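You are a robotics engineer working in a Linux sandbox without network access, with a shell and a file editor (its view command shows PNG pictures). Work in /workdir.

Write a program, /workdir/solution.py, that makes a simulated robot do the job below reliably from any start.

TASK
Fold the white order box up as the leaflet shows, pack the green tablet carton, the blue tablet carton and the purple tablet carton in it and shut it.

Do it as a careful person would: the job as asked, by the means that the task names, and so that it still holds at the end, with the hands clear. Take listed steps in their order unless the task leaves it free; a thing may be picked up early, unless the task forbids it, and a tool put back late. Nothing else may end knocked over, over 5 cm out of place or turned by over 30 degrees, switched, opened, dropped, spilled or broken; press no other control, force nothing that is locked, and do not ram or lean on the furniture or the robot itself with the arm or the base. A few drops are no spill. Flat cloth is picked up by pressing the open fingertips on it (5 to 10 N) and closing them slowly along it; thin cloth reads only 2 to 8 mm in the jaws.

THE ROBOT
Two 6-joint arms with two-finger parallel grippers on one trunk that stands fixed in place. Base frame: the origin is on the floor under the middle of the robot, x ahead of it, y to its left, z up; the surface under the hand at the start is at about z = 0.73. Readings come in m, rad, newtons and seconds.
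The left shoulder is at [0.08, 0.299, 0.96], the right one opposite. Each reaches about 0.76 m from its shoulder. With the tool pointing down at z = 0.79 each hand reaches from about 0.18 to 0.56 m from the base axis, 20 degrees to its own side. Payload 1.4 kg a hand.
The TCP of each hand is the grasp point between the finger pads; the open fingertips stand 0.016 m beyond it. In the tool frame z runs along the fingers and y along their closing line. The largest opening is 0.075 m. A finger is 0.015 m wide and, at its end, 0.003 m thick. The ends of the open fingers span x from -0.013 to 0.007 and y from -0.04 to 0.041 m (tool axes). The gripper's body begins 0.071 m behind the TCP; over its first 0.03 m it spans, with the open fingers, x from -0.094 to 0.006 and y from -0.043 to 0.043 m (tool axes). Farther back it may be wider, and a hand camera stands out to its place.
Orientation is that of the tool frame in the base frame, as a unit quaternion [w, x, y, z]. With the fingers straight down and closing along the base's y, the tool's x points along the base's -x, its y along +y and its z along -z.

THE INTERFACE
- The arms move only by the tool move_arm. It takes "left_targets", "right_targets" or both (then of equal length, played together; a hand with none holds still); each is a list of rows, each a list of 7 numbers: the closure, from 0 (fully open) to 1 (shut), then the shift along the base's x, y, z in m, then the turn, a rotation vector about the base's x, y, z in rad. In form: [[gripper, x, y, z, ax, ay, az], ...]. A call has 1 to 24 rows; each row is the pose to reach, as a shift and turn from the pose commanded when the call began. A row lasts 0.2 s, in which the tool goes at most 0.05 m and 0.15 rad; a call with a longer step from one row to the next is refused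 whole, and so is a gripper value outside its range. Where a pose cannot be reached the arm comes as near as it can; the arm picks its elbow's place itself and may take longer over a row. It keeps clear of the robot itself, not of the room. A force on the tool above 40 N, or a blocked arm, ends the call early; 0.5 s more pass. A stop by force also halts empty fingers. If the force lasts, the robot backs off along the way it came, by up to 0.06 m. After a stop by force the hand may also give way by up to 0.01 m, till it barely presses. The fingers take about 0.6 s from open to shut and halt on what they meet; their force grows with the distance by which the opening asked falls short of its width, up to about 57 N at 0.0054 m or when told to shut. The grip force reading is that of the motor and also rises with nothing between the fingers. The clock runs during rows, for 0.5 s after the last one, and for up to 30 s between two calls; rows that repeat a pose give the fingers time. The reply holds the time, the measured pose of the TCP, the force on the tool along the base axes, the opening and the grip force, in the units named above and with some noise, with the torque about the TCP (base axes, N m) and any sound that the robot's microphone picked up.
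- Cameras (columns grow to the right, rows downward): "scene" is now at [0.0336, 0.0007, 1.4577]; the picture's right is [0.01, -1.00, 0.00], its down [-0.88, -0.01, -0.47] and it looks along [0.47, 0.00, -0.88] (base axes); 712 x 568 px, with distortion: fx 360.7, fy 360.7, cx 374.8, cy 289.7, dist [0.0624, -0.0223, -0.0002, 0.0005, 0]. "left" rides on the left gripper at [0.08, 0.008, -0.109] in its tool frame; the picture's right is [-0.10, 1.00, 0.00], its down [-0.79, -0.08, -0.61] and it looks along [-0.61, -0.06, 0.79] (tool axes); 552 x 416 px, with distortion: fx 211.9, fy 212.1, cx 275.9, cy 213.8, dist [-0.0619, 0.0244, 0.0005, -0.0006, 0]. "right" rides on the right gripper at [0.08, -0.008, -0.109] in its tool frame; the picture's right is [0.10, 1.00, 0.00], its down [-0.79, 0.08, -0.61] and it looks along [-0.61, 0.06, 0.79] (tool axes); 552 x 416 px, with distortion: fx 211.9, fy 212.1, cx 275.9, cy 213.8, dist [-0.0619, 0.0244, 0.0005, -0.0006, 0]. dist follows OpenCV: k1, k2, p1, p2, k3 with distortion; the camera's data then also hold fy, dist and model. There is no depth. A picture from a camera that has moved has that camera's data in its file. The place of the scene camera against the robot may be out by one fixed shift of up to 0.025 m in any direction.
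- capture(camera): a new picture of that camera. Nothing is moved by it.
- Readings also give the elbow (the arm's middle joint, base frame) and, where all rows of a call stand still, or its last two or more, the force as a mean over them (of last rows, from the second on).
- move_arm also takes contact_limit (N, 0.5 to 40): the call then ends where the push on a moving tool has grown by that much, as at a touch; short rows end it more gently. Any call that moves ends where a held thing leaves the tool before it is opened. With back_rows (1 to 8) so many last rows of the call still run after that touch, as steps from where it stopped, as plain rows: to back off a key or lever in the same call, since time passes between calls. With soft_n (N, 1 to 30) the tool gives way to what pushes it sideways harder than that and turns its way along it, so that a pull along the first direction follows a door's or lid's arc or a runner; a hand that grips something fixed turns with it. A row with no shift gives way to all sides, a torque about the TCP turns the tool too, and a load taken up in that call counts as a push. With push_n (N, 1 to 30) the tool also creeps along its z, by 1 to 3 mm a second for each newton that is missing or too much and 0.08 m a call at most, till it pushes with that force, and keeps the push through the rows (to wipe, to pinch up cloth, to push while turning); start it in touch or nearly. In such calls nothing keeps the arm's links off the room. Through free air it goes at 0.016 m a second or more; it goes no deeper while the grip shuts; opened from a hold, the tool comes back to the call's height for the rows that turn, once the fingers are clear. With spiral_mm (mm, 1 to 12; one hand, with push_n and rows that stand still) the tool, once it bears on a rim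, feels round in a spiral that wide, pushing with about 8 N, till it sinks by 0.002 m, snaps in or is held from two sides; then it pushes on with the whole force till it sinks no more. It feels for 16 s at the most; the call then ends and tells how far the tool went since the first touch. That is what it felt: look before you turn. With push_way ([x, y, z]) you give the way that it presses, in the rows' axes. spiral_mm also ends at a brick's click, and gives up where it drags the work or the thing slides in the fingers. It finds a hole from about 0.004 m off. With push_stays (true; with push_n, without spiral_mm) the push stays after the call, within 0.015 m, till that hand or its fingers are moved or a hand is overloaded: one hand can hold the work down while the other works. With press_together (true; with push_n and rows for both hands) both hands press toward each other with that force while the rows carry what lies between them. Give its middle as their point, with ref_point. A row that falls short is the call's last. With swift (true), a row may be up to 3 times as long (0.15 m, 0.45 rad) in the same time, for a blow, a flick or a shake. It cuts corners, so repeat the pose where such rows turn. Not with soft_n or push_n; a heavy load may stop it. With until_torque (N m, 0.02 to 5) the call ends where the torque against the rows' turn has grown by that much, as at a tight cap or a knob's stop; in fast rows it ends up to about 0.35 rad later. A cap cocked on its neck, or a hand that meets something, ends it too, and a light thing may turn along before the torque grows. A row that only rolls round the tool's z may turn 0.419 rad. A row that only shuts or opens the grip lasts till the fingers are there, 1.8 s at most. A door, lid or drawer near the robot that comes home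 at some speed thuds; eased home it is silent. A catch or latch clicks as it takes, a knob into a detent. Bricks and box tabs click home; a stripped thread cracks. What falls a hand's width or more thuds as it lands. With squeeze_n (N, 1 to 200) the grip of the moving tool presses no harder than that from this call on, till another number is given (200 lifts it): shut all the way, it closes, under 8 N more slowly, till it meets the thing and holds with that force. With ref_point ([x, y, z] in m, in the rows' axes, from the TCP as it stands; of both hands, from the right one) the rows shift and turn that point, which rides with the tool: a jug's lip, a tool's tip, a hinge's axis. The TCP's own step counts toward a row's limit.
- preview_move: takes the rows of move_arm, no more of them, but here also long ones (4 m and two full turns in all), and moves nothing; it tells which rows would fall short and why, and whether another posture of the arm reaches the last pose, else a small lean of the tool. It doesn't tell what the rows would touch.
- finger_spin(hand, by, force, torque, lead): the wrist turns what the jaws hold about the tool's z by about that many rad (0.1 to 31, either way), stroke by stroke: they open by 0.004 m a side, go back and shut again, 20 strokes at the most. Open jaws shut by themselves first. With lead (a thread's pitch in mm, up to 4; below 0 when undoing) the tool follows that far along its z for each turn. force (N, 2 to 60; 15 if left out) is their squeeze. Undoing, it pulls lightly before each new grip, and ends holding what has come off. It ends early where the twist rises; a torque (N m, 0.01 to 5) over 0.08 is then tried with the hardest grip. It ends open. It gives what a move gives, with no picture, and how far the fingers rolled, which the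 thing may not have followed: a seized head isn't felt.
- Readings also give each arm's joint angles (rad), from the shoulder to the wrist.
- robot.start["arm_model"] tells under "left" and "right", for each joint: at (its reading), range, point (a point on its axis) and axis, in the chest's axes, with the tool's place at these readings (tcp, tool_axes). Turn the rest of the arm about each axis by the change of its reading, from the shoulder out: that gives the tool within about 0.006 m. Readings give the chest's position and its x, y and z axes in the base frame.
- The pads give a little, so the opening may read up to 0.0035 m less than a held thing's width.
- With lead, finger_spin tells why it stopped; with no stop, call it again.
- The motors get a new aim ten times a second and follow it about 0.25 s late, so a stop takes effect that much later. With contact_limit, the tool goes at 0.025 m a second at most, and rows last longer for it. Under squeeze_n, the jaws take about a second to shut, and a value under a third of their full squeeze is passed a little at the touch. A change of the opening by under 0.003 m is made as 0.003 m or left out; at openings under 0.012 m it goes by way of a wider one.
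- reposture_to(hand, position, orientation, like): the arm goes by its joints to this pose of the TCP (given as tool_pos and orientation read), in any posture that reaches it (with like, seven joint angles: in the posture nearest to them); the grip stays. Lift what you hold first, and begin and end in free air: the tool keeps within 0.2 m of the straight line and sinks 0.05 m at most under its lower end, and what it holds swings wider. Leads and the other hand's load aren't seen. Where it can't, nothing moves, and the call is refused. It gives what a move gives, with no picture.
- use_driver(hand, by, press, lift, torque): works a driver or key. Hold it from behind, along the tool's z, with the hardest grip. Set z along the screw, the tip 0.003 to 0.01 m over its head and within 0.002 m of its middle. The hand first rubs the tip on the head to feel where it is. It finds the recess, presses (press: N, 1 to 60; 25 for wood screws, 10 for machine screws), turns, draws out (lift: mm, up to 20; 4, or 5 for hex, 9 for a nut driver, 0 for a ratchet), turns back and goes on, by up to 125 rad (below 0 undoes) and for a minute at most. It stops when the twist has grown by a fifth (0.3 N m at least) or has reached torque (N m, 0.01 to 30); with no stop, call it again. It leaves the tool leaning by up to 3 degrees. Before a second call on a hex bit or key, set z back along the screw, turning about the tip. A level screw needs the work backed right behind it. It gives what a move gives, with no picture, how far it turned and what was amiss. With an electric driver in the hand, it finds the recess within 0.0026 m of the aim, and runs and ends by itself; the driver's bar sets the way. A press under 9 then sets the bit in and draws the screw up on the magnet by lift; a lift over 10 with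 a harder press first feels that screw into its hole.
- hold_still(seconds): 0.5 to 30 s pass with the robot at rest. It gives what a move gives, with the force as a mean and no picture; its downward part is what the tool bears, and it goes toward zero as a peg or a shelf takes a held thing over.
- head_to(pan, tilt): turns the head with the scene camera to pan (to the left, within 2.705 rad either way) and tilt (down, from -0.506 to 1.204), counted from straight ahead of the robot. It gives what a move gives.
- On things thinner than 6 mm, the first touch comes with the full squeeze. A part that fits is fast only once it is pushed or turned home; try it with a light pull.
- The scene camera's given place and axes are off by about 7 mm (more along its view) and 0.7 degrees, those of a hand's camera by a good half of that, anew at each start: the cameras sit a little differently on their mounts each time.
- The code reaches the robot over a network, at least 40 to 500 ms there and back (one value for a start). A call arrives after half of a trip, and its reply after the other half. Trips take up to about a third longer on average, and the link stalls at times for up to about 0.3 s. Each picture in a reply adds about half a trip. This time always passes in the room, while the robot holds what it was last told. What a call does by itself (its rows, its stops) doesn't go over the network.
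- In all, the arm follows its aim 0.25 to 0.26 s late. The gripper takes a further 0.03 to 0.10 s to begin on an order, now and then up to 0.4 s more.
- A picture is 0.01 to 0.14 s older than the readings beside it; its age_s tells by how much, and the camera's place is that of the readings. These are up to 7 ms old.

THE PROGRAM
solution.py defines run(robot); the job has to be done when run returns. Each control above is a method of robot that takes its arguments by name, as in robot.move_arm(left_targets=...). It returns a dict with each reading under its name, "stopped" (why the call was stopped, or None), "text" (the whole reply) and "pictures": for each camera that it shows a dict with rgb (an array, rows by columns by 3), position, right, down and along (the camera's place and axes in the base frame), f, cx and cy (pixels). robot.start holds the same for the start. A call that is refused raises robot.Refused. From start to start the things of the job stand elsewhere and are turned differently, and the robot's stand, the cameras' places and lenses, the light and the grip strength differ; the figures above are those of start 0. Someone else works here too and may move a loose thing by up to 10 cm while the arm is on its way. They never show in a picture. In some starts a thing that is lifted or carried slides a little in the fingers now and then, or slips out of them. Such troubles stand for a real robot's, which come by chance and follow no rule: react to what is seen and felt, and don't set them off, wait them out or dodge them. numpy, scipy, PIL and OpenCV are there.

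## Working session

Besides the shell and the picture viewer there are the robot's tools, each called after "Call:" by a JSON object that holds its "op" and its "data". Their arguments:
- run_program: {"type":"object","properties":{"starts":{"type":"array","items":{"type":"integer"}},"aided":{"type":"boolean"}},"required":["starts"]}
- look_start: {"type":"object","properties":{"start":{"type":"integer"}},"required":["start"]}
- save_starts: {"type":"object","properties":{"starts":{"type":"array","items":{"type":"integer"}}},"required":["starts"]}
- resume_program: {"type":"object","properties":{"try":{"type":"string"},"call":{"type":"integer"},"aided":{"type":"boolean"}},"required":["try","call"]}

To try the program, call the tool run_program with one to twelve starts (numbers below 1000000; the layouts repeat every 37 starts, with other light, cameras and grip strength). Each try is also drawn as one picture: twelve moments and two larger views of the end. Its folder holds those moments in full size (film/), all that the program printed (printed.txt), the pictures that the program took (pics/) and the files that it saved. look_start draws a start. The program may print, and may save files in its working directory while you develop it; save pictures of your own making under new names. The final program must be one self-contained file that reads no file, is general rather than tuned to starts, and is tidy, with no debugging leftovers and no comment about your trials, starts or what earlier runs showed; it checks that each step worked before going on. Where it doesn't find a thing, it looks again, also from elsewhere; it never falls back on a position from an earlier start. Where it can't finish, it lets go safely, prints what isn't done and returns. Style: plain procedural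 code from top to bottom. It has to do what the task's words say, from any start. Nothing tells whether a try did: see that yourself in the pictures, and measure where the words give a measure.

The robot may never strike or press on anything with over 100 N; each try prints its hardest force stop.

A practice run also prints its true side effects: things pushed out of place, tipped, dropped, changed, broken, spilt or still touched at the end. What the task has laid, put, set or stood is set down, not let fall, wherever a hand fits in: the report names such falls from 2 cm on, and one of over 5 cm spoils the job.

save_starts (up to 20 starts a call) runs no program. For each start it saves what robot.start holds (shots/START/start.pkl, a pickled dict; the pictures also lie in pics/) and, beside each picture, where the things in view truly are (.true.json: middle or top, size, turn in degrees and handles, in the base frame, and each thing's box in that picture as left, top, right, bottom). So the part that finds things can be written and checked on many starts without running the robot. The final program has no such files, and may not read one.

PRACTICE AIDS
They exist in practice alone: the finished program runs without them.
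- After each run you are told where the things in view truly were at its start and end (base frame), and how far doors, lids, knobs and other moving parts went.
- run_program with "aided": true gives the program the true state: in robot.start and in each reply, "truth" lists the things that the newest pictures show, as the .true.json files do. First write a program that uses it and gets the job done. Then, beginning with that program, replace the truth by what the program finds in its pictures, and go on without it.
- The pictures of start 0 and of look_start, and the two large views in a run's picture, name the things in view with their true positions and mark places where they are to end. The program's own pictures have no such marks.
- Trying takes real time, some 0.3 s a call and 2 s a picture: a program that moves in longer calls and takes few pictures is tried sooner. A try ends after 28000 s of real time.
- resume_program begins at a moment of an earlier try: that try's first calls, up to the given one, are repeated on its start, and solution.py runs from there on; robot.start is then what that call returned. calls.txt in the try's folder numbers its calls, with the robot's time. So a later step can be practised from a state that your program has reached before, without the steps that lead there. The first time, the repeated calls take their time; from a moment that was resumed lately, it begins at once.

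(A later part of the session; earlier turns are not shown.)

```bash
cd /workdir && cat c5.py | head -330
```

```text
# ---------------------------------------------------------------- folding a flap with one hand

# Card springs back, so each fold is taken further than it is to stay, and some are held there.
# crease, way outward, width (mm), the angle to fold it to, seconds to hold it, the least angle that it has to keep
FLAPS = {
    'right side': ((86.5, 0), (1, 0), 40.7, 150, 8, 72),
    'left side': ((-86.5, 0), (-1, 0), 40.7, 150, 8, 72),
    'wall top': ((0, -101), (0, -1), 41.2, 105, 0, 42),
    'right lid wing': ((82, 159), (1, 0), 33, 180, 0, 89),
    'left lid wing': ((-82, 159), (-1, 0), 33, 180, 0, 89),
    'lid flap': ((0, 200.6), (0, 1), 32.7, 111, 0, 54),
}
PRESS = 17.0


def flap_frame(box, name, facing):
    (x, y), way = FLAPS[name][:2]
    return crease_frame(box, (x + 18 * facing * (name == 'wall top'), y), way, facing)


def over_flap(box, name, facing):
    return straddle(flap_frame(box, name, facing), 10, 62, 0, OPEN)


def flap_outline(hand, name, facing):
    frame = flap_frame(ORIGIN, name, facing)
    return {hand: [over_flap(ORIGIN, name, facing)] + [straddle(frame, -33, 3, tilt, jaws, -1, (-4, -PRESS))
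                                                       for tilt, jaws in ((0, OPEN), (40, 55), (40, 20))]}


def flap_ways(*names):
    return [way(name, fold_flap, (hand, name, facing), flap_outline(hand, name, facing))
            for name in names for hand in HANDS for facing in (1, -1)]


def pinch_flap(hand, name, facing):
    """One stroke: the inner finger holds the card down while the outer one takes the flap's edge up.

    Tells whether the flap came high enough to be folded right over.
    """
    width, final, seconds = FLAPS[name][2:5]
    frame = flap_frame(S.mean[BOX], name, facing)
    start = max(angle(name), 0)
    flat, hold = width * sind(start) < 8, seconds and start > 48
    inner = -min(69 - width * cosd(start), width + 9, 36 if name == 'wall top' else 99)
    level = -2.5 if flat else 0
    come_down(hand, straddle(frame, inner, 11, level, OPEN, -1))
    settle(hand)
    go(hand, straddle(frame, inner, 3, level, OPEN, -1),
       straddle(frame, inner, 3, level, OPEN, -1, (0, -PRESS), 0.1 if flat else -1), step=0.005)
    inner, height = fingertip(hand, frame, -1)
    level = np.degrees(np.arcsin(pose(hand)[1][:, 2] @ frame.out)) - 0.3
    depth, force, path = max(width * sind(start) - 3, 1), (-4.5, -PRESS), []
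    top = np.clip(np.degrees(np.arcsin(np.clip((width * sind(55) - depth) / -inner, 0, 1))), 40 if hold else 28, 40)
    for share in np.clip(np.arange(-2, 14) / 10, 0, 1):
        tilt, reach = level + share * (top - level), -inner - 4 * share * flat
        lead = np.degrees(np.arcsin(min(1, (depth + reach * sind(tilt)) / width)))
        flush = reach * cosd(tilt) + 1.5
        span = flush + width * cosd(lead)
        path.append(straddle(frame, -reach, height, tilt, span, -1, force, -0.5 if flat and not share else -1, min(16, span - flush)))
    go(hand, *path, swing=0.14, squeeze_n=16)
    note('stroke', round(start), round(inner), round(height), name, 'lead', round(lead), round(opening(hand) - span))  #dev
    ready = lead > 50 and not flat
    if ready:
        over = min(final, 158)
        last = (1.5 + 1.5 * cosd(over) - inner * sind(over)) / sind(over - top)
        for jaws, squeeze in ((max(flush, last), 16), (last, 28)):
            go(hand, *[straddle(frame, inner, height, top, w, -1, force)
                       for w in np.linspace(opening(hand), jaws, 2 + int(abs(opening(hand) - jaws) / 4))[1:]], squeeze_n=squeeze)
        note('closed', name, round(opening(hand)), round(jaws))  #dev
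        if final > over:
            last = max(last, 18)
            go(hand, *[straddle(frame, inner, height, np.degrees(np.arcsin(3 / last)), last, -1, (0, -PRESS), 0.2)] * 2)
            wait(2)
            note('flattened', name)  #dev
            go(hand, straddle(frame, inner, height, top, last, -1, (0, -PRESS)))
        if hold:
            wait(seconds)
            note('held', name, round(opening(hand)), round(S.reply[hand + '_grasp_force']))  #dev
    inner = fingertip(hand, frame, -1)[0]
    go(hand, *[straddle(frame, inner, height, top, w, -1, (0, -PRESS)) for w in np.linspace(opening(hand), OPEN, 5)[1:]],
       straddle(frame, inner, height, 10, OPEN, -1, (0, -PRESS)), squeeze_n=200)
    inner = fingertip(hand, frame, -1)[0]
    go(hand, straddle(frame, inner, height, 10, OPEN, -1), straddle(frame, inner, 25, 10, OPEN, -1))
    return ready and (hold or not seconds)


def fold_flap(hand, name, facing):
    approach(hand, over_flap(S.mean[BOX], name, facing), {name: (0, 105)} if name in S.tried else None)
    S.tried.add(name)
    for stroke in range(6):
        try:
            over = pinch_flap(hand, name, facing)
        except Halted:
            over = False
            let_go(hand)
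            loosen(0.012, 5)
        loosen(0.006, 2)
        go(hand, over_flap(S.mean[BOX], name, facing), free=True)
        see_box(hand, {name: (0, 105 if over else min(angle(name) + 75, 105))})
        if over and angle(name) > FLAPS[name][5]:
            return True
        place = S.mean[None, :3]
        if stroke and angle(name) < 8 or ease(flap_outline(hand, name, facing), place) < ENOUGH or from_edge(place) < -0.005:
            break
    return False


# ---------------------------------------------------------------- the ears

def ear_name(end, which):
    return ('right ' if which > 0 else 'left ') + ('back' if end > 0 else 'front') + ' ear'


def ear_pose(box, end, which, fold, z=3, press=0, wide=0, shift=0):
    """One fingertip is the pivot on the flat card while the other is behind the ear (end: 1 back, which: 1 right)."""
    pivot = np.array([which * 30, end * 86])
    behind = 1.5 + 4 * (fold > 60) + wide
    push = np.array([which * (86.5 - 34 * sind(fold) + behind * cosd(fold)), end * (53.3 + 34 * cosd(fold) + behind * sind(fold))])
    span = np.linalg.norm(push - pivot)
    way = about(UP, which * end * np.degrees(np.arcsin(6 / span)))[:2, :2] @ (push - pivot) / span
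    frame = crease_frame(box, pivot, way, -which * end)
    return straddle(frame, shift, z, 5 if fold < 20 else 3, min(np.sqrt(span ** 2 - 36), OPEN), -1, (0, -press))


def ear_ways():
    return [way(ear_name(end, which), fold_ear, (hand, end, which),
                {hand: [ear_pose(ORIGIN, end, which, 0, 55, wide=25)] + [ear_pose(ORIGIN, end, which, fold, 3, 14) for fold in (0, 90, 160)]})
            for end in (1, -1) for which in (1, -1) for hand in HANDS]


def fold_ear(hand, end, which):
    name = ear_name(end, which)
    side = PANELS[name][0]
    approach(hand, ear_pose(S.mean[BOX], end, which, 0, 55, wide=25), {name: (0, 105)} if name in S.tried else None)
    S.tried.add(name)
    S.done.discard('upright ' + side)
    box = S.mean[:3].copy()
    shift = np.clip(38 * cosd(angle(side)) - 34 * sind(angle(name) - 10) - 3, 0, 25)
    come_down(hand, ear_pose(box, end, which, 0, 55, wide=25), *[ear_pose(box, end, which, 0, z, wide=25, shift=shift) for z in (55, 14)])
    go(hand, ear_pose(box, end, which, 0, 11, wide=25), step=0.007, free=True)
    settle(hand, 0.003)
    go(hand, ear_pose(box, end, which, 0, wide=25), ear_pose(box, end, which, 0, 3, 14, wide=25), step=0.005)
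    for fold in (0, 30, 60, 90, 120, 140, 160):
        go(hand, ear_pose(box, end, which, fold - 15, 3, 14), ear_pose(box, end, which, fold, 3, 14), step=0.005, swing=0.06)
    note('swept', name, side)  #dev
    go(hand, *[ear_pose(box, end, which, fold, 3, 14) for fold in (140, 120, 100, 80)], ear_pose(box, end, which, 70),
       ear_pose(box, end, which, 70, 55), ear_pose(box, end, which, 0, 55, wide=25))
    loosen(0.003, 1.5)
    expect(FOLD[side], 68, 6)
    see_box(hand, {name: (0, 105)})
    return angle(name) > 68


def upright_ways():
    """Sweeping the ears leaves the sides leaning outward; a grip on each sets it upright again."""
    return [way('upright ' + name, slide_box, (hand, name, facing), grip_outline(hand, name, facing))
            for name in ('right side', 'left side') for hand in HANDS for facing in (1, -1)]


# ---------------------------------------------------------------- the front, with one hand holding the floor down

FRONT = [FOLD['front wall'], FOLD['wall top'], FOLD['inner wall']]


def hold_path(box, side):
    """The way of the holding hand from the back onto the floor; its camera is at that side (1 right)."""
    frame = crease_frame(box, (15 * side, 0), (0, 1), -side)
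    return [straddle(frame, r, z, -35, 0, force=(0, -push)) for r, z, push in ((45, 60, 0), (27, 14, 0), (25, 4, 0), (25, 4, PRESS))]


def hold_down(hand, path_at):
    """Set the shut fingers down along the path that path_at gives for the box, and leave them pressing."""
    rest(other(hand))
    approach(hand, changed(path_at(S.mean[BOX])[0], jaws=OPEN))
    path = path_at(S.mean[BOX])
    go(hand, path[0], path[0], path[1], free=True)
    go(hand, *path[2:], step=0.005)
    loosen(0.002, 0.7)
    return path


def front_frame(box, side):
    return crease_frame(box, (12 * side, -56.5), (0, -1), side)


def raise_pose(box, side, fold, jaws, back=20, pull=0):
    """The jaws round the standing hem, `back` mm from its foot, with the front wall folded by so much."""
    tilt = -20 + 0.55 * fold
    return straddle(front_frame(box, side), 41 * cosd(fold) - back * sind(tilt), 1.5 + 41 * sind(fold) + back * cosd(tilt),
                    tilt, jaws, force=(-pull * sind(fold), pull * cosd(fold)))


# The outer fingertip pushes the front wall nearly upright (further, and it would push the ears in). The inner
# one then rolls the hem (wall top and inner wall) over the ears, and the jaws pinch it down.
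# outer fingertip (r, z), tilt, jaws, where the force bears, the force (outward, up)
RISE = ((82, 50, -60, OPEN, 0, 0, 0), (80, 17, -60, 50, 0, 0, 0), (45, 16, -60, 50, -1, -2, 0), (26, 17, -60, 50, 0, -3, 0),
        (14, 20, -60, 50, 1, -4, 1), (8, 22, -60, 50, 1, -5, 0), (3.5, 22, -60, 50, 1, -5.5, 0))
ROLL = ((3.5, 22, -49, 46, 0, -4, -2), (3.5, 22, -37, 43, -1, -2.5, -5), (3.5, 18, -33, 40, -1, -2, -9), (3.5, 12, -32, 37, -1, -2, -13))
PINCH = ((3, 13, -32, 30, -1, -2, -12), (3, 14, -30, 23, -1, -2, -7), (3, 17, -20, 17, -1, -2, -3))
LOWER = ((3, 18, 0, 22, 0, -1, -2), (3, 13, 0, 25, 0, -1, -4))
SHUT = ((3, 13, 0, 10, 0, -1, -2), (3, 4, 0, 10, 0, -1, -14))


def tuck_path(box, side, steps, squeeze=0):
    return [straddle(front_frame(box, side), r, z, tilt, jaws, 1, force, bears, squeeze) for r, z, tilt, jaws, bears, *force in steps]


def follow(hand, path, tries=1):
    """Go through the waypoints one by one, each time adding what the soft arm lacked before.

    Each is gone to up to `tries` times while the hand is off it. Gives how far off the last one it stays.
    """
    offset = np.zeros(3)
    for w in path:
        for _ in range(tries):
            go(hand, changed(w, p=w.p + offset), step=0.012)
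            short = w.p - pose(hand)[0]
            offset = np.clip(offset + 0.45 * short, -0.012, 0.012)
            if np.linalg.norm(short) < 0.0025:
                break
            S.last_q[hand] = read_joints(hand)
        i = [w is x for x in path].index(True); note(i, (short @ about(UP, S.mean[2]) * 1000).round()[1:], (lid_truth() if i in (0, 4) else '') if S.packed else front_truth())  #dev
    return np.linalg.norm(short)


def raise_front(hand, side):
    """Crease the front wall by lifting it by its hem."""
    approach(hand, raise_pose(S.mean[BOX], side, 0, OPEN, 70))
    box = S.mean[:3].copy()
    go(hand, raise_pose(box, side, 0, 45, 70), raise_pose(box, side, 0, 45), free=True)
    fold = 30 * (1 < grip(hand, raise_pose(box, side, 0, 0), 40) < 8)
    if fold:
        follow(hand, [raise_pose(box, side, up, 0, pull=4.5) for up in (20, 45, 65)])
    go(hand, raise_pose(box, side, fold, 0), *[raise_pose(box, side, fold, 45)] * 3, raise_pose(box, side, fold, OPEN, 70), squeeze_n=200)
    expect(FOLD['front wall'], fold, 5)


def seat_tabs(hand, box, side):
    """Squeeze the double wall shut, then ease the grip while pushing down, so that the pads drag the tabs home."""
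    shut, push = tuck_path(box, side, SHUT, 10)
    go(hand, *tuck_path(box, side, LOWER), step=0.005, squeeze_n=200)
    go(hand, *[shut] * 3)
    wait(1)
    thickness = opening(hand)
    note('squeezed', round(thickness, 1), round(fingertip(hand, front_frame(box, side), 1)[1]), front_truth())  #dev
    if 6 < thickness < 11:
        for force in (30, 22, 16, 12, 8):
            if S.clicks < 2:
                go(hand, *[push] * 4, squeeze_n=force)
        note('eased', S.clicks, front_truth())  #dev
        go(hand, changed(raised(push, 0), p=pose(hand)[0]))
    return 6 < thickness < 21


def tuck_front(hand, side):
    """Roll the hem over the ears and work the double wall until its two tabs click into their slots."""
    approach(hand, tuck_path(S.mean[BOX], side, RISE)[0], {'front wall': (0, 90)})
    box = S.mean[:3].copy()
    rise, roll = tuck_path(box, side, RISE), tuck_path(box, side, ROLL)
    expect(FRONT, (52, 56, 35), (5, 5, 20))
    go(hand, rise[0], changed(rise[0], jaws=50), rise[1], free=True)
    if follow(hand, rise[1:] + roll, 3) < 0.012:
        go(hand, *tuck_path(box, side, PINCH, 8), step=0.005, squeeze_n=35)
        note('pinched', round(opening(hand)), front_truth())  #dev
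        for _ in range(4):
            if not seat_tabs(hand, box, side) or S.clicks > 1:
                break
    last = raised(S.aim[hand], 0, jaws=max(S.aim[hand].jaws, 40))
    go(hand, last, last, raised(last, 0.05), raised(last, 0.05, jaws=OPEN), squeeze_n=200)


def front_ways():
    return [way('front', fold_front, (holder, side),
                {holder: hold_path(ORIGIN, side)[::3],
                 other(holder): [raise_pose(ORIGIN, side, fold, 45, 70) for fold in (0, 65)] + tuck_path(ORIGIN, side, (RISE + ROLL + LOWER + SHUT)[::2])}, 90 + 90 * side)
            for holder, side in (('right', 1), ('left', -1))]


def fold_front(holder, side):
    worker = other(holder)
    path = hold_down(holder, lambda box: hold_path(box, side))
    try:
        for _ in range(4):
            if S.clicks < 2:
                (raise_front if angle('front wall') < 20 else tuck_front)(worker, side)
    finally:
        if S.clicks > 1:
            S.done.add('front')
            expect(FRONT, (89, 81, 98), 2)
            expect([FOLD[name] for name in ('right side', 'left side', 'right front ear', 'left front ear')], 89, 1)
    go(holder, *path[2::-1], raised(path[0], 0.04))
    loosen(0.003, 1)
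    see_box(worker)


# ---------------------------------------------------------------- the lid, with one hand holding the box down

LID = [FOLD['back wall'], FOLD['lid']]
# The lid's fold and the flap's bend, the push and the pinch, and where the two fingertips are on lid and flap:
# bending the flap in while its edge is high over the front wall, the same with its edge on that wall, and going in.
BEND_HIGH = ((146, 60, 2, 0.5, 55, 24), (147, 75, 2, 2, 55, 25), (148, 88, 2, 3, 55, 25), (150, 99, 2.5, 3.5, 55, 24), (153, 108, 3, 4, 56, 23))
BEND_LOW = ((156, 50, 1, 0, 58, 22), (157, 66, 1, 1, 58, 27), (157, 82, 1, 3, 58, 27), (157, 98, 1.5, 4, 58, 26), (157, 112, 2, 5, 56, 24))
ENTER = ((158, 110, 4, 4.5, 56, 22), (163, 110, 5, 4.5, 56, 19), (168, 106, 6, 4, 56, 16))


def lid_fold():
    return S.mean[LID].sum()


def weigh_path(box, side):
    """The way of the holding hand over the front wall onto the middle carton."""
    frame = crease_frame(box, (10 * side, -10), (0, -1), side)
    return [straddle(frame, back * sind(40), 20 + back * cosd(40) + up, -40, 0, force=(0, -push))
            for back, up, push in ((70, 12, 0), (2, 8, 0), (0, 0, 0), (0, 0, 13))]


def stop_path(box, side, further=0):
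    """The way of the holding hand onto the top of the front wall."""
    frame = crease_frame(box, (22 * side, further - 52), (0, -1), side)
    return [straddle(frame, r, z, -55, 0, force=(0, -push)) for r, z, push in ((30, 75, 0), (1, 60, 0), (0, 46, 0), (0, 46, 16))]


def wing_pose(box, side, fold, jaws, above=0, pull=0):
    """The jaws round a standing wing (1 right), with the back wall folded by so much."""
    frame = crease_frame(box, (side * 81, 56.5 + 104 * cosd(fold) - 21 * sind(fold)), (side, 0), side)
    w = straddle(frame, 0, 104 * sind(fold) + 21 * cosd(fold) - 10 + above, 0, jaws)
    return waypoint(w.p, w.R, jaws, pull * (cosd(fold) * UP - sind(fold) * frame.along), ORIGIN)
```

```bash
cd /workdir && cat c6.py dev.py
```

```text
# ---------------------------------------------------------------- handling the cartons

STATION = np.array([0.39, 0])      # about where both hands can work on the box
PLACES_INSIDE = (0, -50, 50)


def carton_grip(place, facing, z, jaws):
    return straddle(crease_frame(place, (0, 0), (0, 1), facing), 0, z, 0, jaws)


def carton_outline(hand, facing, place=ORIGIN):
    return {hand: [carton_grip(place, facing, z, 60) for z in (6, 62)]}


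def grip_ease(hand, places):
    """For each place, how well the hand takes a carton there, and the facing for that."""
    values = np.array([ease(carton_outline(hand, facing), places) for facing in (1, -1)])
    return values.max(0), 1 - 2 * values.argmax(0)


def take_from_memory(name):
    """Where a carton lies; it is looked for if that isn't known. From here on it no longer counts as being in the way."""
    if name in S.cartons:
        return S.cartons.pop(name)
    for view in side_views():
        inside_box = [(place_inside(S.mean[BOX], x, 1), 0.03) for x in PLACES_INSIDE if 'front' in S.done]
        for centre, reach in [(np.array([0.4, 0, 0]), 0.6), (view.at * [1, 1, 0], 0.25)] + inside_box:
            place = find_carton(view, name, centre, reach)
            if place is not None:
                if look_up(S.footing, place[None]) < 0:
                    S.cartons[name] = place
                    survey(view, S.map)
                return S.cartons.pop(name, place)
    raise Stuck(f"the {name} carton can't be seen")


def place_inside(box, x, end):
    return np.r_[on_box(box, x, 5, 0)[:2], box[2] + 90 * end]


def lies_on_another(place):
    """Whether a carton reaches over a packed one, as it may after slipping from the jaws."""
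    x, y, _ = np.transpose([in_box_frame(on_box(place, along, across, 0)) for along in (-30, 0, 30) for across in (-14, 14)])
    return any(((abs(x - taken) < 20) & (abs(y - 5) < 36)).any() for taken in S.packed)


def lies_inside(place):
    x, y, degrees = in_box_frame(place)
    return (abs(x) < 12 or 35 < abs(x) < 60) and -7 < y < 20 and abs(abs(degrees) - 90) < 12 and not lies_on_another(place)


def see_carton(hand, name, place, goal, swing=30):
    """Bring the hand to the goal near a carton and find the carton from there."""
    travel(hand, goal)
    view = picture(hand)
    view.at = view.at - CARTON_TOP * UP * lies_on_another(place)
    seen = find_carton(view, name, place, 0.03, swing)
    if seen is None:
        seen = find_carton(view, name, place, 0.14)
    note('carton', name, 'q%.2f' % S.quality, seen is not None and carton_error(name, seen))  #dev
    if seen is None:
        raise Moved
    return seen


def free_table(places, box):
    """How far a carton at each of the places would be from the table's edge, the box and other things."""
    points = np.concatenate([places[..., :2], 0 * places[..., :1] + TABLE], -1)
    things = np.minimum(look_up(S.room, points), carton_distance(points)) - 0.05
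    from_box = look_up(ndimage.distance_transform_edt(~covered_by(panel_corners(S.mean[BOX]))) * CELL, points) - 0.045
    return np.minimum(np.minimum(things, look_up(S.footing, points) - 0.045), from_box if box else 1)


def table_places(turns):
    return np.stack(np.meshgrid(np.arange(0.19, 0.6, 0.015), np.arange(-0.6, 0.6, 0.015), turns), -1).reshape(-1, 3)


def draw_nearer(name, place):
    """Drag a carton that no hand can grip to where one can, or else a part of the way."""
    leanings = np.array([about(UP, a) @ about([0, 1, 0], lean) @ about(UP, b - a) @ DOWN
                         for lean in (8, 16, 24, 34, 44, 54) for a in range(0, 360, 15) for b in range(0, 360, 15)])
    top = np.array([0, 0, 1000 * CARTON_TOP])
    hand = max(HANDS, key=lambda hand: drag_ease(hand, on_box(place, *top), leanings).max())
    leanings = leanings[np.argsort(-drag_ease(hand, on_box(place, *top), leanings))[:500]]
    goals = table_places([place[2]])
    goals = goals[(np.linalg.norm(goals - place, axis=1) > 0.03) & (free_table(goals, False) > 0)]
    cost = np.linalg.norm(goals - place, axis=1) + 20 * np.maximum(-free_table(np.linspace(place, goals, 12)[2:], True), 0).mean(0)
    cost += 0.1 * np.minimum(lack(grip_ease(hand, goals)[0]), 4)
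    best = np.argsort(cost)[:40]
    eases = np.array([np.min([drag_ease(hand, on_box(each, *top), leanings) for each in np.linspace(place, goal, 4)], 0)
                      for goal in goals[best]])
    if not (eases > -0.05).any():                  # the map overstates what stands about, so it may be grazed
        raise Stuck(f"the {name} carton is out of reach")
    worth = np.minimum(eases, AMPLE) + 3 * np.minimum(eases, 0.05) - 0.1 * leanings[:, 2, 2] - 0.5 * cost[best, None]
    i, j = np.unravel_index(worth.argmax(), worth.shape)
    goal, R = goals[best[i]], leanings[j]
    note('draw', name, hand, goal.round(2), round(cost[best[i]], 2), round(eases[i, j], 2), R[:, 2].round(2), R[:, 0].round(2))  #dev
    rest(other(hand))
    seen = see_carton(hand, name, place, waypoint(on_box(place, *top) + 0.07 * UP, R, 0))
    if apart(seen, place) < 0.04:
        drag(hand, np.array([on_box(p, *top) for p in np.linspace(seen, goal, 8)]), [R] * 8)
        seen = see_carton(hand, name, np.r_[goal[:2], seen[2]], S.aim[hand])
    S.cartons[name] = seen
    raise Moved


def pick_up(hand, name, place, facing):
    rest(other(hand))
    high, swing, jaws = (75, 180, 50) if over_box(place) else (62, 30, 60)
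    seen = see_carton(hand, name, place, carton_grip(place, facing, high, OPEN), swing)
    if apart(seen, place) > 0.035:
        S.cartons[name] = seen
        raise Moved
    z = 6 + 3 * over_box(seen) + 13 * lies_on_another(seen)
    go(hand, carton_grip(seen, facing, high, jaws), carton_grip(seen, facing, z + 24, jaws), free=True)
    settle(hand)
    go(hand, carton_grip(seen, facing, z, jaws), step=0.008)
    if not 34 < grip(hand, S.aim[hand], 25) < 44:
        raise Halted
    go(hand, raised(S.aim[hand], 0.028))


def carry(hand, goal):
    """Take the held carton to the goal waypoint by the lowest route that keeps clear of everything."""
    start, things = S.aim[hand], box_points(S.mean[BOX])
    things = np.vstack([things, [on_box(c, x, 0, 20) for c in S.cartons.values() for x in (-25, 25)] or things])
    detours = [[changed(end, p=np.array([x, y, start.p[2]]))] for x in (0.25, 0.28, 0.31)
               for y in np.linspace(start.p[1], goal.p[1], 5) for end in (start, goal)]
    routes = []
    for detour in [[]] + detours:
        p, R = joint_route(hand, *(joints_for(hand, w.p, w.R) for w in [start, *detour, goal]))
        below = ((np.linalg.norm(p[:, None, :2] - things[:, :2], axis=-1) < 0.075) * (things[:, 2] - TABLE)).max(1)
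        p[:, 2] = TABLE + TIP[2] + np.maximum(below + 0.022, 0.035)
        centres, radii = spheres(hand, p, R, 40)
        clear = [np.minimum((look_up(S.room, centres + height * UP) - radii).min(-1), look_up(S.room, p + height * UP) - 0.03) > 0.012
                 for height in HEIGHTS]
        p[:, 2] = ndimage.maximum_filter1d(p[:, 2] + HEIGHTS[np.argmax(clear, 0)], 3)
        room = min(joint_margin(joints_for(hand, p, R)).min() - 0.05, from_plate(*spheres(hand, p, R, 40)).min(), look_up(S.footing, p).min())
        if room > 0.01 or not detour:
            routes.append((p[:, 2].max() + p[:, 2].mean() + 0.001 * len(p), p, R))
    _, p, R = min(routes, key=lambda route: route[0])
    note('carry at', round((p[:, 2].max() - TABLE - TIP[2]) * 1000))  #dev
    go(hand, *[changed(start, p=p, R=R) for p, R in zip(p, R)], goal, free=True)
    if opening(hand) < 30:
        raise Halted


def lower(hand, above, place, facing, z):
    """Lower the held carton at `above`, and at last to the place z mm over the table; tells whether it got there."""
    go(hand, carton_grip(above, facing, z + 32, 0), free=True)
    settle(hand)
    go(hand, carton_grip(above, facing, z + 11, 0), carton_grip(place, facing, z + 8, 0), carton_grip(place, facing, z + 4, 0), step=0.008)
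    note('lowered', round(1000 * (pose(hand)[0][2] - S.aim[hand].p[2])))  #dev
    return pose(hand)[0][2] - S.aim[hand].p[2] < 0.008


def release(hand):
    here = changed(S.aim[hand], jaws=45)
    go(hand, here, here, here, raised(here, 0.055), raised(here, 0.055, jaws=OPEN), squeeze_n=200)


def set_down(hand, place, facing):
    carry(hand, carton_grip(place, facing, 35, 0))
    lower(hand, place, place, facing, 3 * over_box(place))
    release(hand)


def out_of_the_way(places):
    """How far places are from where the blank lies and where it will be turned about."""
    return np.minimum(np.minimum(*(np.linalg.norm(places[..., :2] - centre, axis=-1) for centre in (STATION, S.mean[:2]))), 0.37)


def park(name):
    """Move a carton one step toward a spot where it isn't in the way of the folding; tells whether it may stay."""
    place = take_from_memory(name)
    spots = table_places(np.arange(0, 180, 30))
    spots = spots[free_table(spots, False) > 0]
    eases = {hand: grip_ease(hand, spots)[0] for hand in HANDS}
    worth = {hand: out_of_the_way(spots) - 0.03 * lack(eases[hand]) - (free_table(spots, True) < 0) for hand in HANDS}
    takers = [hand for hand in HANDS if grip_ease(hand, place)[0] > ENOUGH - 0.02]
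    best = max(HANDS, key=lambda hand: min(worth[hand].max(), 0.29) + 0.03 * (hand in takers))
    note('park', name, round(out_of_the_way(place), 2), takers, {h: round(worth[h].max(), 2) for h in HANDS})  #dev
    if out_of_the_way(place) > min(worth[best].max() - 0.03, 0.3) or not takers and np.linalg.norm(place[:2] - STATION) > 0.2:
        S.cartons[name] = place
        return True
    if not takers:
        draw_nearer(name, place)
    hand = best if best in takers else takers[0]
    spot = spots[((worth[hand] if hand == best else np.minimum(*eases.values())) - 0.2 * np.hypot(*(spots - place)[:, :2].T)).argmax()]
    facing = grip_ease(hand, place)[1][0]
    spot[2] += 180 * (grip_ease(hand, spot)[1][0] != facing)
    note('to', hand, spot.round(2))  #dev
    pick_up(hand, name, place, facing)
    set_down(hand, spot, facing)
    S.cartons[name] = see_carton(hand, name, spot, S.aim[hand])
    return hand == best


def put_inside(hand, facing, x, end):
    """Lay the held carton in its place in the box; tells whether that could be done."""
    wide = 1.1 * x                 # coming down here, no finger lands on the middle carton
    carry(hand, carton_grip(place_inside(S.mean[BOX], wide, end), facing, 62, 0))
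    for last in (False, False, False, True):
        settle(hand, 0.005)
        seen = look(picture(hand))
        above, place = (place_inside(S.mean[BOX], each, end) for each in (wide, x))
        if not seen or ease(carton_outline(hand, facing), place)[0] < 0.05:
            return False
        over = carton_grip(above, facing, 62, 0)
        near = np.linalg.norm((over.p - pose(hand)[0])[:2]) < 0.015
        go(hand, raised(S.aim[hand], 0.005), over, free=True)
        if (near or last) and (lower(hand, above, place, facing, 3) or last):
            release(hand)
            return True
        go(hand, over)
        loosen(0.005, 2)


def pack(name):
    """Move a carton one step toward its place in the box; tells whether it is seen to lie there."""
    place = take_from_memory(name)
    if not lies_inside(place):
        facings = {hand: facing[0] for hand in HANDS for value, facing in [grip_ease(hand, place)] if value > ENOUGH - 0.02}
        if not facings:
            draw_nearer(name, place)
        if not over_box(place):
            S.cartons[name] = place
        # The middle one goes in first: put in later, it would push its neighbours under the lid's wings.
        free = [x for x in PLACES_INSIDE if x not in S.packed][:2 if 0 in S.packed else 1]
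        hand, x, end = bring([way(name + ' carton', None, (hand, x, end), carton_outline(hand, facings[hand], place_inside(ORIGIN, x, end)))
                              for hand in facings for x in free for end in (1, -1)]).arguments
        S.cartons.pop(name, None)
        pick_up(hand, name, place, facings[hand])
        if not put_inside(hand, facings[hand], x, end):
            set_down(hand, place, facings[hand])
            find_box()
            return False
        look(picture(hand))
        place = see_carton(hand, name, place_inside(S.mean[BOX], x, end), S.aim[hand])
    if not lies_inside(place):
        S.cartons[name] = place
        return False
    S.packed.add(min(PLACES_INSIDE, key=lambda x: abs(x - in_box_frame(place)[0])))
    return True


def for_each_carton(step):
    for name in BANDS:
        keep_trying(lambda: step(name), 10, f"the {name} carton couldn't be moved")


# ---------------------------------------------------------------- the job

def wake(robot):
    S.robot, S.reply = robot, robot.start
    S.mean, S.cov = np.zeros(47), np.zeros((47, 47))
    S.done, S.tried, S.packed, S.cartons = set(), set(), set(), {}
    S.clicks, S.sprung, S.confirmed = 0, (0, 0), False
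    S.room, S.footing = np.ones((2, 2, 2)), np.ones((2, 2))
    expect(slice(0, 3), [0.4, 0, 0], [0.3, 0.3, 180])
    expect(SCENE, 0, [0.012] * 3 + [0.009] * 3)
    S.sent, S.aim, S.last_q, S.heading, S.lag, S.lag_cov, S.mount, S.mount_score, S.mount_looks = ({} for _ in range(9))
    for hand in HANDS:
        # The joints may be off by degrees, but in such a way that the TCP is off by millimetres only.
        J = pose_for(hand, joints_for(hand, SHOULDER[hand] * [6, 0.4, 0.85], DOWN))[2][:3]
        information = np.diag(np.radians([1, 2.5, 2.5, 2.5, 1.8, 3.5]) ** -2) + J.T @ J / 0.005 ** 2
        lasting = slice(ARM[hand].start, ARM[hand].start + 6)
        S.cov[lasting, lasting] = np.linalg.inv(information)
        S.sent[hand], S.aim[hand] = read_pose(hand), waypoint(UP, DOWN, min(opening(hand), OPEN))
        forget_aim(hand)
        S.heading[hand] = np.zeros(6)
        S.lag[hand] = np.array([[0, friction] for friction in (0.004, 0.02, 0.014, 0.018, 0.012, 0.012)])
        S.lag_cov[hand] = np.array([np.diag([0.004, 0.005]) ** 2] * 6)
        S.mount_score[hand], S.mount_looks[hand] = np.zeros(len(MOUNT_SHIFTS)), 0


def get_bearings():
    """Find the box, the cartons and the free table, with all three cameras agreeing on where they are."""
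    rest(*HANDS)
    S.reply = S.robot.head_to(pan=0, tilt=1.05)
    for calibrated in (False, True):
        view = look(picture('scene')) if calibrated else None
        view = view or find_box()
        places = {name: find_carton(view, name, np.array([0.45, 0, 0]), 0.5) for name in BANDS}
        S.cartons = {name: place for name, place in places.items() if place is not None}
        survey(view)
        for hand in HANDS * (not calibrated):
            points = np.array([on_box(S.mean[BOX], 0, y, 20) for y in (-30, 20, 70, 120)])
            travel(hand, over_point(hand, points[drag_ease(hand, points).argmax()]))
            look(picture(hand))
            rest(hand)
    return True


def run(robot):
    wake(robot)
    try:
        keep_trying(get_bearings, 3, "the table couldn't be looked over")
        for_each_carton(park)
        work_through(flap_ways('right side', 'left side'), 'sides')
        work_through(ear_ways(), 'ears')
        work_through(flap_ways('wall top') + upright_ways(), 'hem and the sides')
        work_through(front_ways(), 'front wall')
        work_through(flap_ways('right lid wing', 'left lid wing', 'lid flap'), "lid's wings and flap")
        for_each_carton(pack)
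        keep_trying(shut_box, 20, "the lid didn't stay shut")
        print('The box is folded, packed and shut.')
    except (Stuck, robot.Refused) as trouble:
        let_go_of_all()
        for hand in HANDS:
            with suppress(Halted):
                rest(hand)
        print(f'Not finished: {trouble}. The box is not shut and holds {len(S.packed)} of the 3 cartons.')
import sys, pickle, time, traceback, zlib
np.set_printoptions(precision=4,suppress=True,linewidth=200,legacy='1.25')
OUT=open('log.txt','w'); LOG=[]; TRUTH={}; RESUME=None; UNTIL=99; SIMT=2400
#RES
AB=dict(zip(NAMES[1:],'Rs Ls Rfe Lfe Rbe Lbe fw wt iw bw lid Rw Lw fl'.split()))
def log(*a): print(*a,file=OUT,flush=True)
def tr(n): return tr('wall top')+tr('inner wall') if n=='hem' else round(TRUTH[n]['now']) if n in TRUTH else 0
def tangles(): return ' '.join(f'{a}{tr(n)}' for n,a in AB.items() if abs(tr(n))>1)
def note(*a): log('     ',*[f'{AB.get(x,x)}={tr(x)}' if isinstance(x,str) and (x in AB or x=='hem') else x for x in a])
def front_truth(): return '%d/%d/%d S%d/%d E%d/%d'%tuple(tr(n) for n in('front wall','wall top','inner wall','right side','left side','right front ear','left front ear'))
def lid_truth():
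    if not TRUTH: return ''
    S.robot.capture(camera='scene'); b=TRUTH['box']
    return ' '.join(f'{a}{tr(n)}' for n,a in AB.items() if a in('bw','lid','fl'))+' %s'%np.r_[(b['centre'][:2]-S.mean[:2])@about(UP,S.mean[2])[:2,:2]*1000,b['tilt']].round()
def carton_error(name,p):
    t=TRUTH.get(name+' tablet carton'); return np.r_[(p[:2]-t['centre'][:2])*1000,wrap(p[2]-t['yaw']),t['foot_top_z'][1]*1000-747].round() if t else p.round(3)
def snap(): return zlib.compress(pickle.dumps({k:({h:np.float16(x-x.max()) for h,x in v.items()} if k=='mount_score' else np.float16(np.minimum(v,.2)) if k=='room' else v) for k,v in vars(S).items() if k not in('robot','reply')}))
def mark(tag): LOG.append(dict(what='mark',tag=tag,t=S.reply['t'],call=S.robot.n,snap=snap(),truth=dict(TRUTH))); log('== MARK',tag,'call',S.robot.n,'t',round(S.reply['t']),S.mean[:3].round(2),tangles())
class Spy:
    def __init__(s,r): s.r=r; s.start=r.start; s.Refused=r.Refused; s.n=0; s.last=None; s.take(r.start)
    def take(s,r):
        for t in r.get('truth') or []: TRUTH[t['name'].replace('white order box','').strip() or 'box']=t
    def __getattr__(s,name):
        def call(**k):
            if S.reply['t']>SIMT and not getattr(Spy,'late',0): Spy.late=1; raise KeyboardInterrupt('time')
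            r=getattr(s.r,name)(**k); s.n+=1; s.take(r)
            LOG.append(dict(what=name,call=s.n,args=k,tr={n:tr(n) for n in AB},box=TRUTH.get('box'),**{a:b for a,b in r.items() if a not in('pictures','truth')}))
            if name=='capture': LOG[-1]['pic']={a:b for a,b in r['pictures'][k['camera']].items() if a!='rgb'}
            if name=='move_arm':
                extra=[l[:150] for l in r['text'].split('\n') if not l.startswith(('stops so far','stopped','t:','left_','right_','chest','head','left joints','right joints'))]
                msg=((r['stopped'] or '')[:90],extra)
                if (msg[0] and 'left the tool' not in msg[0] or extra) and str(msg)[:50]!=s.last: log('   !!',s.n,[f.name for f in traceback.extract_stack() if f.name not in('call','go')][-1],*msg)
                s.last=str(msg)[:50]
            return r
        return call
_cf=command_for
def command_for(hand,w):
    q=joints_for(hand,w.p,w.R)-joint_error(hand)
    if joint_margin(q)<-.03 and getattr(Spy,'warned',-99)<S.robot.n-15: Spy.warned=S.robot.n; log('   RANGE',S.robot.n,hand,q.round(2))
    return _cf(hand,w)
_look=look
def look(view,*a,**k):
    pre=(S.mean.copy(),S.cov.copy()); v0={x:getattr(view,x) for x in('at','R','pivot','link','camera')}; v=_look(view,*a,**k); b=TRUTH.get('box')
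    err='' if not b else '%s'%np.r_[(S.mean[:2]-b['centre'][:2])*1000,wrap(S.mean[2]-b['yaw'])].round(); un=a[0] if a and a[0] else {}
    log('  look',S.robot.n,view.camera[0],'q%.2f'%S.quality,err or S.mean[:3].round(3),' '.join(f'{s}{angle(n):.0f}'+(f'/{tr(n)}' if b else '') for n,s in AB.items() if n in un or ('hem' in un and s in('wt','iw')) or (b and abs(angle(n)-tr(n))>7)))
    LOG.append(dict(what='look',call=S.robot.n,a=a,k=k,pre=pre,post=S.mean.copy(),q=S.quality,view0=v0,view=v and {x:getattr(v,x) for x in('at','R','pivot')},truth=dict(TRUTH)))
    return v
_fc=find_carton
def find_carton(view,*a):
    r=_fc(view,*a); LOG.append(dict(what='carton',call=S.robot.n,a=a,view={x:getattr(view,x) for x in('at','R','pivot','camera')},box=S.mean[BOX].copy(),r=r,q=S.quality,truth=dict(TRUTH))); return r
def stages():
    return [lambda: keep_trying(get_bearings,3,'bearings'), lambda: for_each_carton(park), lambda: work_through(flap_ways('right side', 'left side'),'sides'),
            lambda: work_through(ear_ways(),'ears'), lambda: work_through(flap_ways('wall top') + upright_ways(),'hem'), lambda: work_through(front_ways(),'front'),
            lambda: work_through(flap_ways('right lid wing', 'left lid wing', 'lid flap'),'wings'), lambda: for_each_carton(pack),
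            lambda: keep_trying(shut_box,20,'lid')]
def run(robot):
    wake(Spy(robot)); first=0
    global RESUME,SIMT
    if RESUME:
        RESUME=RESUME[min(RESUME,key=lambda t:abs(t-robot.start['t']))]; SIMT+=robot.start['t']
        d=pickle.loads(zlib.decompress(RESUME[0])); d['mount_score']={h:np.float64(x) for h,x in d['mount_score'].items()}; d['room']=np.float32(d['room']); vars(S).update(d); S.robot.n=RESUME[1]; TRUTH.update({**RESUME[2],**TRUTH}); first=RESUME[3]+1
    try:
        for i,f in enumerate(stages()):
            if first<=i<=UNTIL: f(); mark(i)
    except BaseException: log('Error '+' < '.join(f'{f.name}:{f.lineno}' for f in traceback.extract_tb(sys.exc_info()[2])[::-1][:6])+' '+repr(sys.exc_info()[1])[:200])
    finally: log('END',S.reply['t'],tangles()); pickle.dump(LOG,open('log.pkl','wb'))
```

```bash
cd /workdir && sed -n 330,530p c5.py
```

```text
def on_lid(fold, far, off=0):
    """The point `far` mm along the lid's outside and `off` mm from it, in the plane across the back wall's foot.

    `fold` is the angle of lid and back wall together; the wall goes first.
    """
    wall, off = min(fold - np.clip(angle('lid'), 0, 56), 90), off + 1.5
    return np.array([41 * cosd(wall) + far * cosd(fold) + off * sind(fold), 1.5 + 41 * sind(wall) + far * sind(fold) - off * cosd(fold)])


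def on_flap(fold, bend, far):
    return on_lid(fold, 103, -1.5) + [far * cosd(fold + bend) + 1.5 * sind(fold + bend), far * sind(fold + bend) - 1.5 * cosd(fold + bend)]


def lid_frame(box, side):
    return crease_frame(box, (0, 56.5), (0, 1), -side)


def against(fold, push):
    return -push * sind(fold), push * cosd(fold)


def scoop_pose(box, side, fold, push=0, off=0, far=72):
    """The open jaws round the lid's ridge, the outer fingertip behind the lid."""
    return straddle(lid_frame(box, side), *on_lid(fold, far, off), np.interp(fold, (45, 90, 120), (-58, -45, -42)), 70, 1,
                    against(fold + np.interp(fold, (60, 100), (0, 25)), push))


def ridge_pose(box, side, fold, bend, push, pinch, far, deep, slack=0):
    """One fingertip pushes behind the lid's ridge, `far` mm along it, and the other `deep` mm down the flap."""
    rear = on_lid(fold, far, slack)
    line = rear - on_flap(fold, bend, deep)
    rear[0] += np.interp(bend + fold, (210, 235), (0, 3.6))       # the back wall gives way a little
    return straddle(lid_frame(box, side), *rear, np.degrees(np.arctan2(line[1], line[0])), np.linalg.norm(line), 1,
                    np.add(against(fold, push), against(fold + bend, pinch)), 0)


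def press_pose(box, side, fold, push, off=0, far=50, tilt=-18, jaws=OPEN):
    return straddle(lid_frame(box, side), *on_lid(fold, far, off), tilt, jaws, 1, against(fold, push))


def has_sprung():
    return S.sprung[1] > 20


def lid_outline(holder, side):
    holding, working = stop_path(ORIGIN, side)[::3], [ridge_pose(ORIGIN, side, *step) for step in BEND_HIGH[::3] + ENTER[1:]]
    if has_sprung():
        working += [press_pose(ORIGIN, side, lid_fold(), 4, 10, 10, -45, 0)]
    else:
        holding += weigh_path(ORIGIN, side)[::3]
        working += [wing_pose(ORIGIN, side, fold, 30, 30) for fold in (0, 40, 72)]
        working += [scoop_pose(ORIGIN, side, *step) for step in ((33, 0, 12, 130), (33,), (100, 3))]
    return {holder: holding, other(holder): working + [press_pose(ORIGIN, side, 180, 14)]}


def lid_ways():
    return [way('lid', None, (holder, side), lid_outline(holder, side), 90 + 90 * side) for holder, side in (('left', 1), ('right', -1))]


def lift_lid(hand, side):
    """Crease the back wall by lifting the lid by one wing, so that a finger fits under it."""
    approach(hand, wing_pose(S.mean[BOX], side, 0, OPEN, 50))
    box = S.mean[:3].copy()
    go(hand, wing_pose(box, side, 0, 30, 50), wing_pose(box, side, 0, 30), free=True)
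    fold = 40 * (1 < grip(hand, wing_pose(box, side, 0, 0), 20) < 8)
    if fold:
        go(hand, *[wing_pose(box, side, up, 0, pull=2.5) for up in range(12, 73, 12)])
        wait(6)
        go(hand, wing_pose(box, side, 55, 0), wing_pose(box, side, fold, 0))
    go(hand, *[wing_pose(box, side, fold, 30)] * 3, wing_pose(box, side, fold, 30, 50), wing_pose(box, side, fold, OPEN, 50), squeeze_n=200)
    see_box(hand, {'back wall': (0, 70)})


def hold_front_wall(hand, box, side):
    """Set the holding fingertips on the front wall; where they slip off it, try a little more to the other side."""
    further = 0
    for _ in range(3):
        path = stop_path(box, side, further)
        go(hand, path[1], free=True)
        settle(hand)
        go(hand, *path[2:], step=0.005)
        outside, height = fingertip(hand, front_frame(box, side), 0) + [4, 0]
        note('stop', round(outside), round(height))  #dev
        if height > 30:
            return path
        further += 5 * np.sign(outside)
        slipped = changed(path[2], p=pose(hand)[0])
        go(hand, slipped, raised(slipped, 0.065 - height / 1000))
    raise Halted


def swing_lid(holder, side):
    """Swing the lid over from where it lies, and bring the holding hand to the front wall."""
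    worker = other(holder)
    weigh = hold_down(holder, lambda box: weigh_path(box, side))
    S.tried.add('lid')
    for _ in range(2):
        if lid_fold() < 22:
            lift_lid(worker, side)
    box, fold = S.mean[:3].copy(), lid_fold()
    if fold < 22:
        raise Halted
    S.sprung = (45, 15)
    travel(worker, scoop_pose(box, side, fold, 0, 12, 130))
    go(worker, scoop_pose(box, side, fold, 0, 10), free=True)
    go(worker, *[scoop_pose(box, side, up, 2) for up in range(50, 101, 10) if up > fold])
    follow(worker, [scoop_pose(box, side, 112, 3), scoop_pose(box, side, 120, 3), ridge_pose(box, side, 124, 60, 1, 2, 70, 14, 4)], 3)
    note('over', lid_truth())  #dev

    # With the lid kept down from above, rather than from behind, the box stays put while the holder moves on.
    go(holder, weigh[2])
    go(holder, raised(weigh[0], -0.007), stop_path(box, side)[0], free=True)
    stop = hold_front_wall(holder, box, side)
    go(worker, ridge_pose(box, side, 135, 58, 2.5, 0.5, 66, 16))
    return stop


def swing_lid_again(holder, side):
    """A lid that has sprung open folds too soon and sets its wings on the ears, so it is pushed close to its hinge."""
    worker = other(holder)
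    rest(worker)
    approach(holder, changed(stop_path(S.mean[BOX], side)[0], jaws=OPEN))
    S.tried.add('lid')
    box, fold = S.mean[:3].copy(), min(lid_fold(), 140)
    go(holder, *[stop_path(box, side)[0]] * 2, free=True)
    stop = hold_front_wall(holder, box, side)
    travel(worker, press_pose(box, side, fold, 0, 45, 60, -45, 0))
    go(worker, press_pose(box, side, fold, 0, 12, 10, -45, 0), free=True)
    go(worker, *[press_pose(box, side, up, 4, 0, 10, -45, 0) for up in np.linspace(fold, 148, 5)], step=0.008)
    note('hinge', lid_truth())  #dev
    go(worker, press_pose(box, side, 148, 3, 0, 20, -42, 70), press_pose(box, side, 148, 2, 0, 55, -35, 70), step=0.008)
    return stop


def steer_flap(hand, box, side):
    """Bend the flap in while the lid comes down; tells whether it went down inside the front wall."""
    for steps in (BEND_HIGH, BEND_LOW, BEND_HIGH):
        short = follow(hand, [ridge_pose(box, side, *step) for step in steps + ENTER], 3)
        note('steered', round(short * 1000), (fingertip(hand, lid_frame(box, side), -1) + [56.5, 0]).round(), lid_truth())  #dev
        if short < 0.007:
            go(hand, ridge_pose(box, side, 171, 90, 9, 0, 50, 8), press_pose(box, side, 177, 9))
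            note('down', round(fingertip(hand, lid_frame(box, side), 1)[1]))  #dev
            if fingertip(hand, lid_frame(box, side), 1)[1] < 47.5:
                return True
    return False


def tuck_lid(holder, side):
    """Swing the lid over, steer its flap into the box and press it home."""
    worker = other(holder)
    stop = (swing_lid_again if has_sprung() else swing_lid)(holder, side)
    box = S.mean[:3].copy()
    S.sprung = np.maximum(S.sprung, (52, 40))
    if steer_flap(worker, box, side):
        S.sprung = (55, 56)
        go(worker, press_pose(box, side, 180, 14))
        go(holder, stop[2], raised(stop[0], -0.02), stop[0])
        wait(8)
        note('pressed', lid_truth())  #dev
        go(worker, press_pose(box, side, 180, 0), press_pose(box, side, 180, 0, 70))
    else:
        expect(LID, S.sprung, 8)
        go(worker, ridge_pose(box, side, 135, 62, 2, 0, 70, 16), scoop_pose(box, side, 115, 2),
           *[scoop_pose(box, side, lid_fold(), 0, 15, far) for far in (72, 130)])
        go(holder, stop[2], stop[0])


def cartons_show(view):
    """Whether the blue or the purple band shows where the box is."""
    points = ground_grid(S.mean, 0.18, 0.003) + (CARD + CARTON_TOP) * UP
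    colour = sample(np.log(view.rgb), project(view, points))
    colour -= colour.mean(-1, keepdims=True)
    colour -= np.median(colour[45:76, 45:76], (0, 1))
    free = visible(view, points) & (look_up(S.room, points) > 0.02) & (look_up(S.footing, points) > 0)
    hues = np.array([BANDS[name] - np.mean(BANDS[name]) for name in ('blue', 'purple')])
    like = np.linalg.norm(colour[..., None, :] - hues, axis=-1) < 0.5 * np.linalg.norm(hues, axis=1)
    S.quality = ndimage.binary_opening(like.any(-1) & free, np.ones((2, 2))).sum()  #dev
    return ndimage.binary_opening(like.any(-1) & free, np.ones((2, 2))).sum() > 20


def shut_box():
    """Tuck the lid in, take the hands off and tell whether it stays shut: if it springs open, the cartons show."""
    if 'lid' not in S.tried:
        tuck_lid(*bring(lid_ways()).arguments)
    expect(LID, S.sprung, 10)
    loosen(0.01, 3)
    rest(*HANDS)
    view = picture('scene')
    is_open = cartons_show(view)
    note('bands', S.quality)  #dev
    expect(LID + [FOLD['lid flap']], (*S.sprung, 56) if is_open else (87, 95, 83), 10 if is_open else 3)
    view = look(view, {'back wall': (0, 70)} if is_open else None, least=0.62) or find_box()
    if is_open:
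        S.tried.discard('lid')
    return not is_open and not cartons_show(view)
```

```bash
cd /workdir && cat lg.sh; ./lg.sh 084_start149 2 5 | cut -c1-170 | head -150
```

```text
#!/bin/bash
# lg.sh run from_mark to_mark [exclude regex] [maxchars]
for d in $(ls -d runs/$1 2>/dev/null || ls -d runs/$1*); do echo "## $d"; awk -v a="$2" -v b="$3" 'BEGIN{on=(a<0)} {if(on)print} /^== MARK/{if($3==a)on=1; if($3==b)on=0}' $d/log.txt | grep -Ev "${4:-zzzz}" | cut -c1-130 | sed 's/ side//; s/^ *//; s/stopped in row//; s/the force on the tool passed its limit.*/FORCE/; s/the held thing left the tool/LEFT/; s/; the comman.*//; s/  */ /g; s/\. / /g; s/\.\]/]/g; s/\[ /[/g; s/-0 /0 /g; s/^look/L/; s/q0\./q/; s/tight travel/TT/; s/'"'"'//g; s/ $//' | tr '\n' '|' | head -c ${5:-4000}; echo; done
## runs/084_start149
way (right, 1, -1) [0.22]|L 204 r q81 [2 -1 0] Rfe0/-11 Lfe0/-11 Rbe0/-11 Lbe0/-11|swept Lbe=163 Ls=57|L 219 r q78 [2 1 0] Rfe0/-11 Lfe0/-10 Rbe0/-11 Lbe86/84|plan Rbe=-1
```

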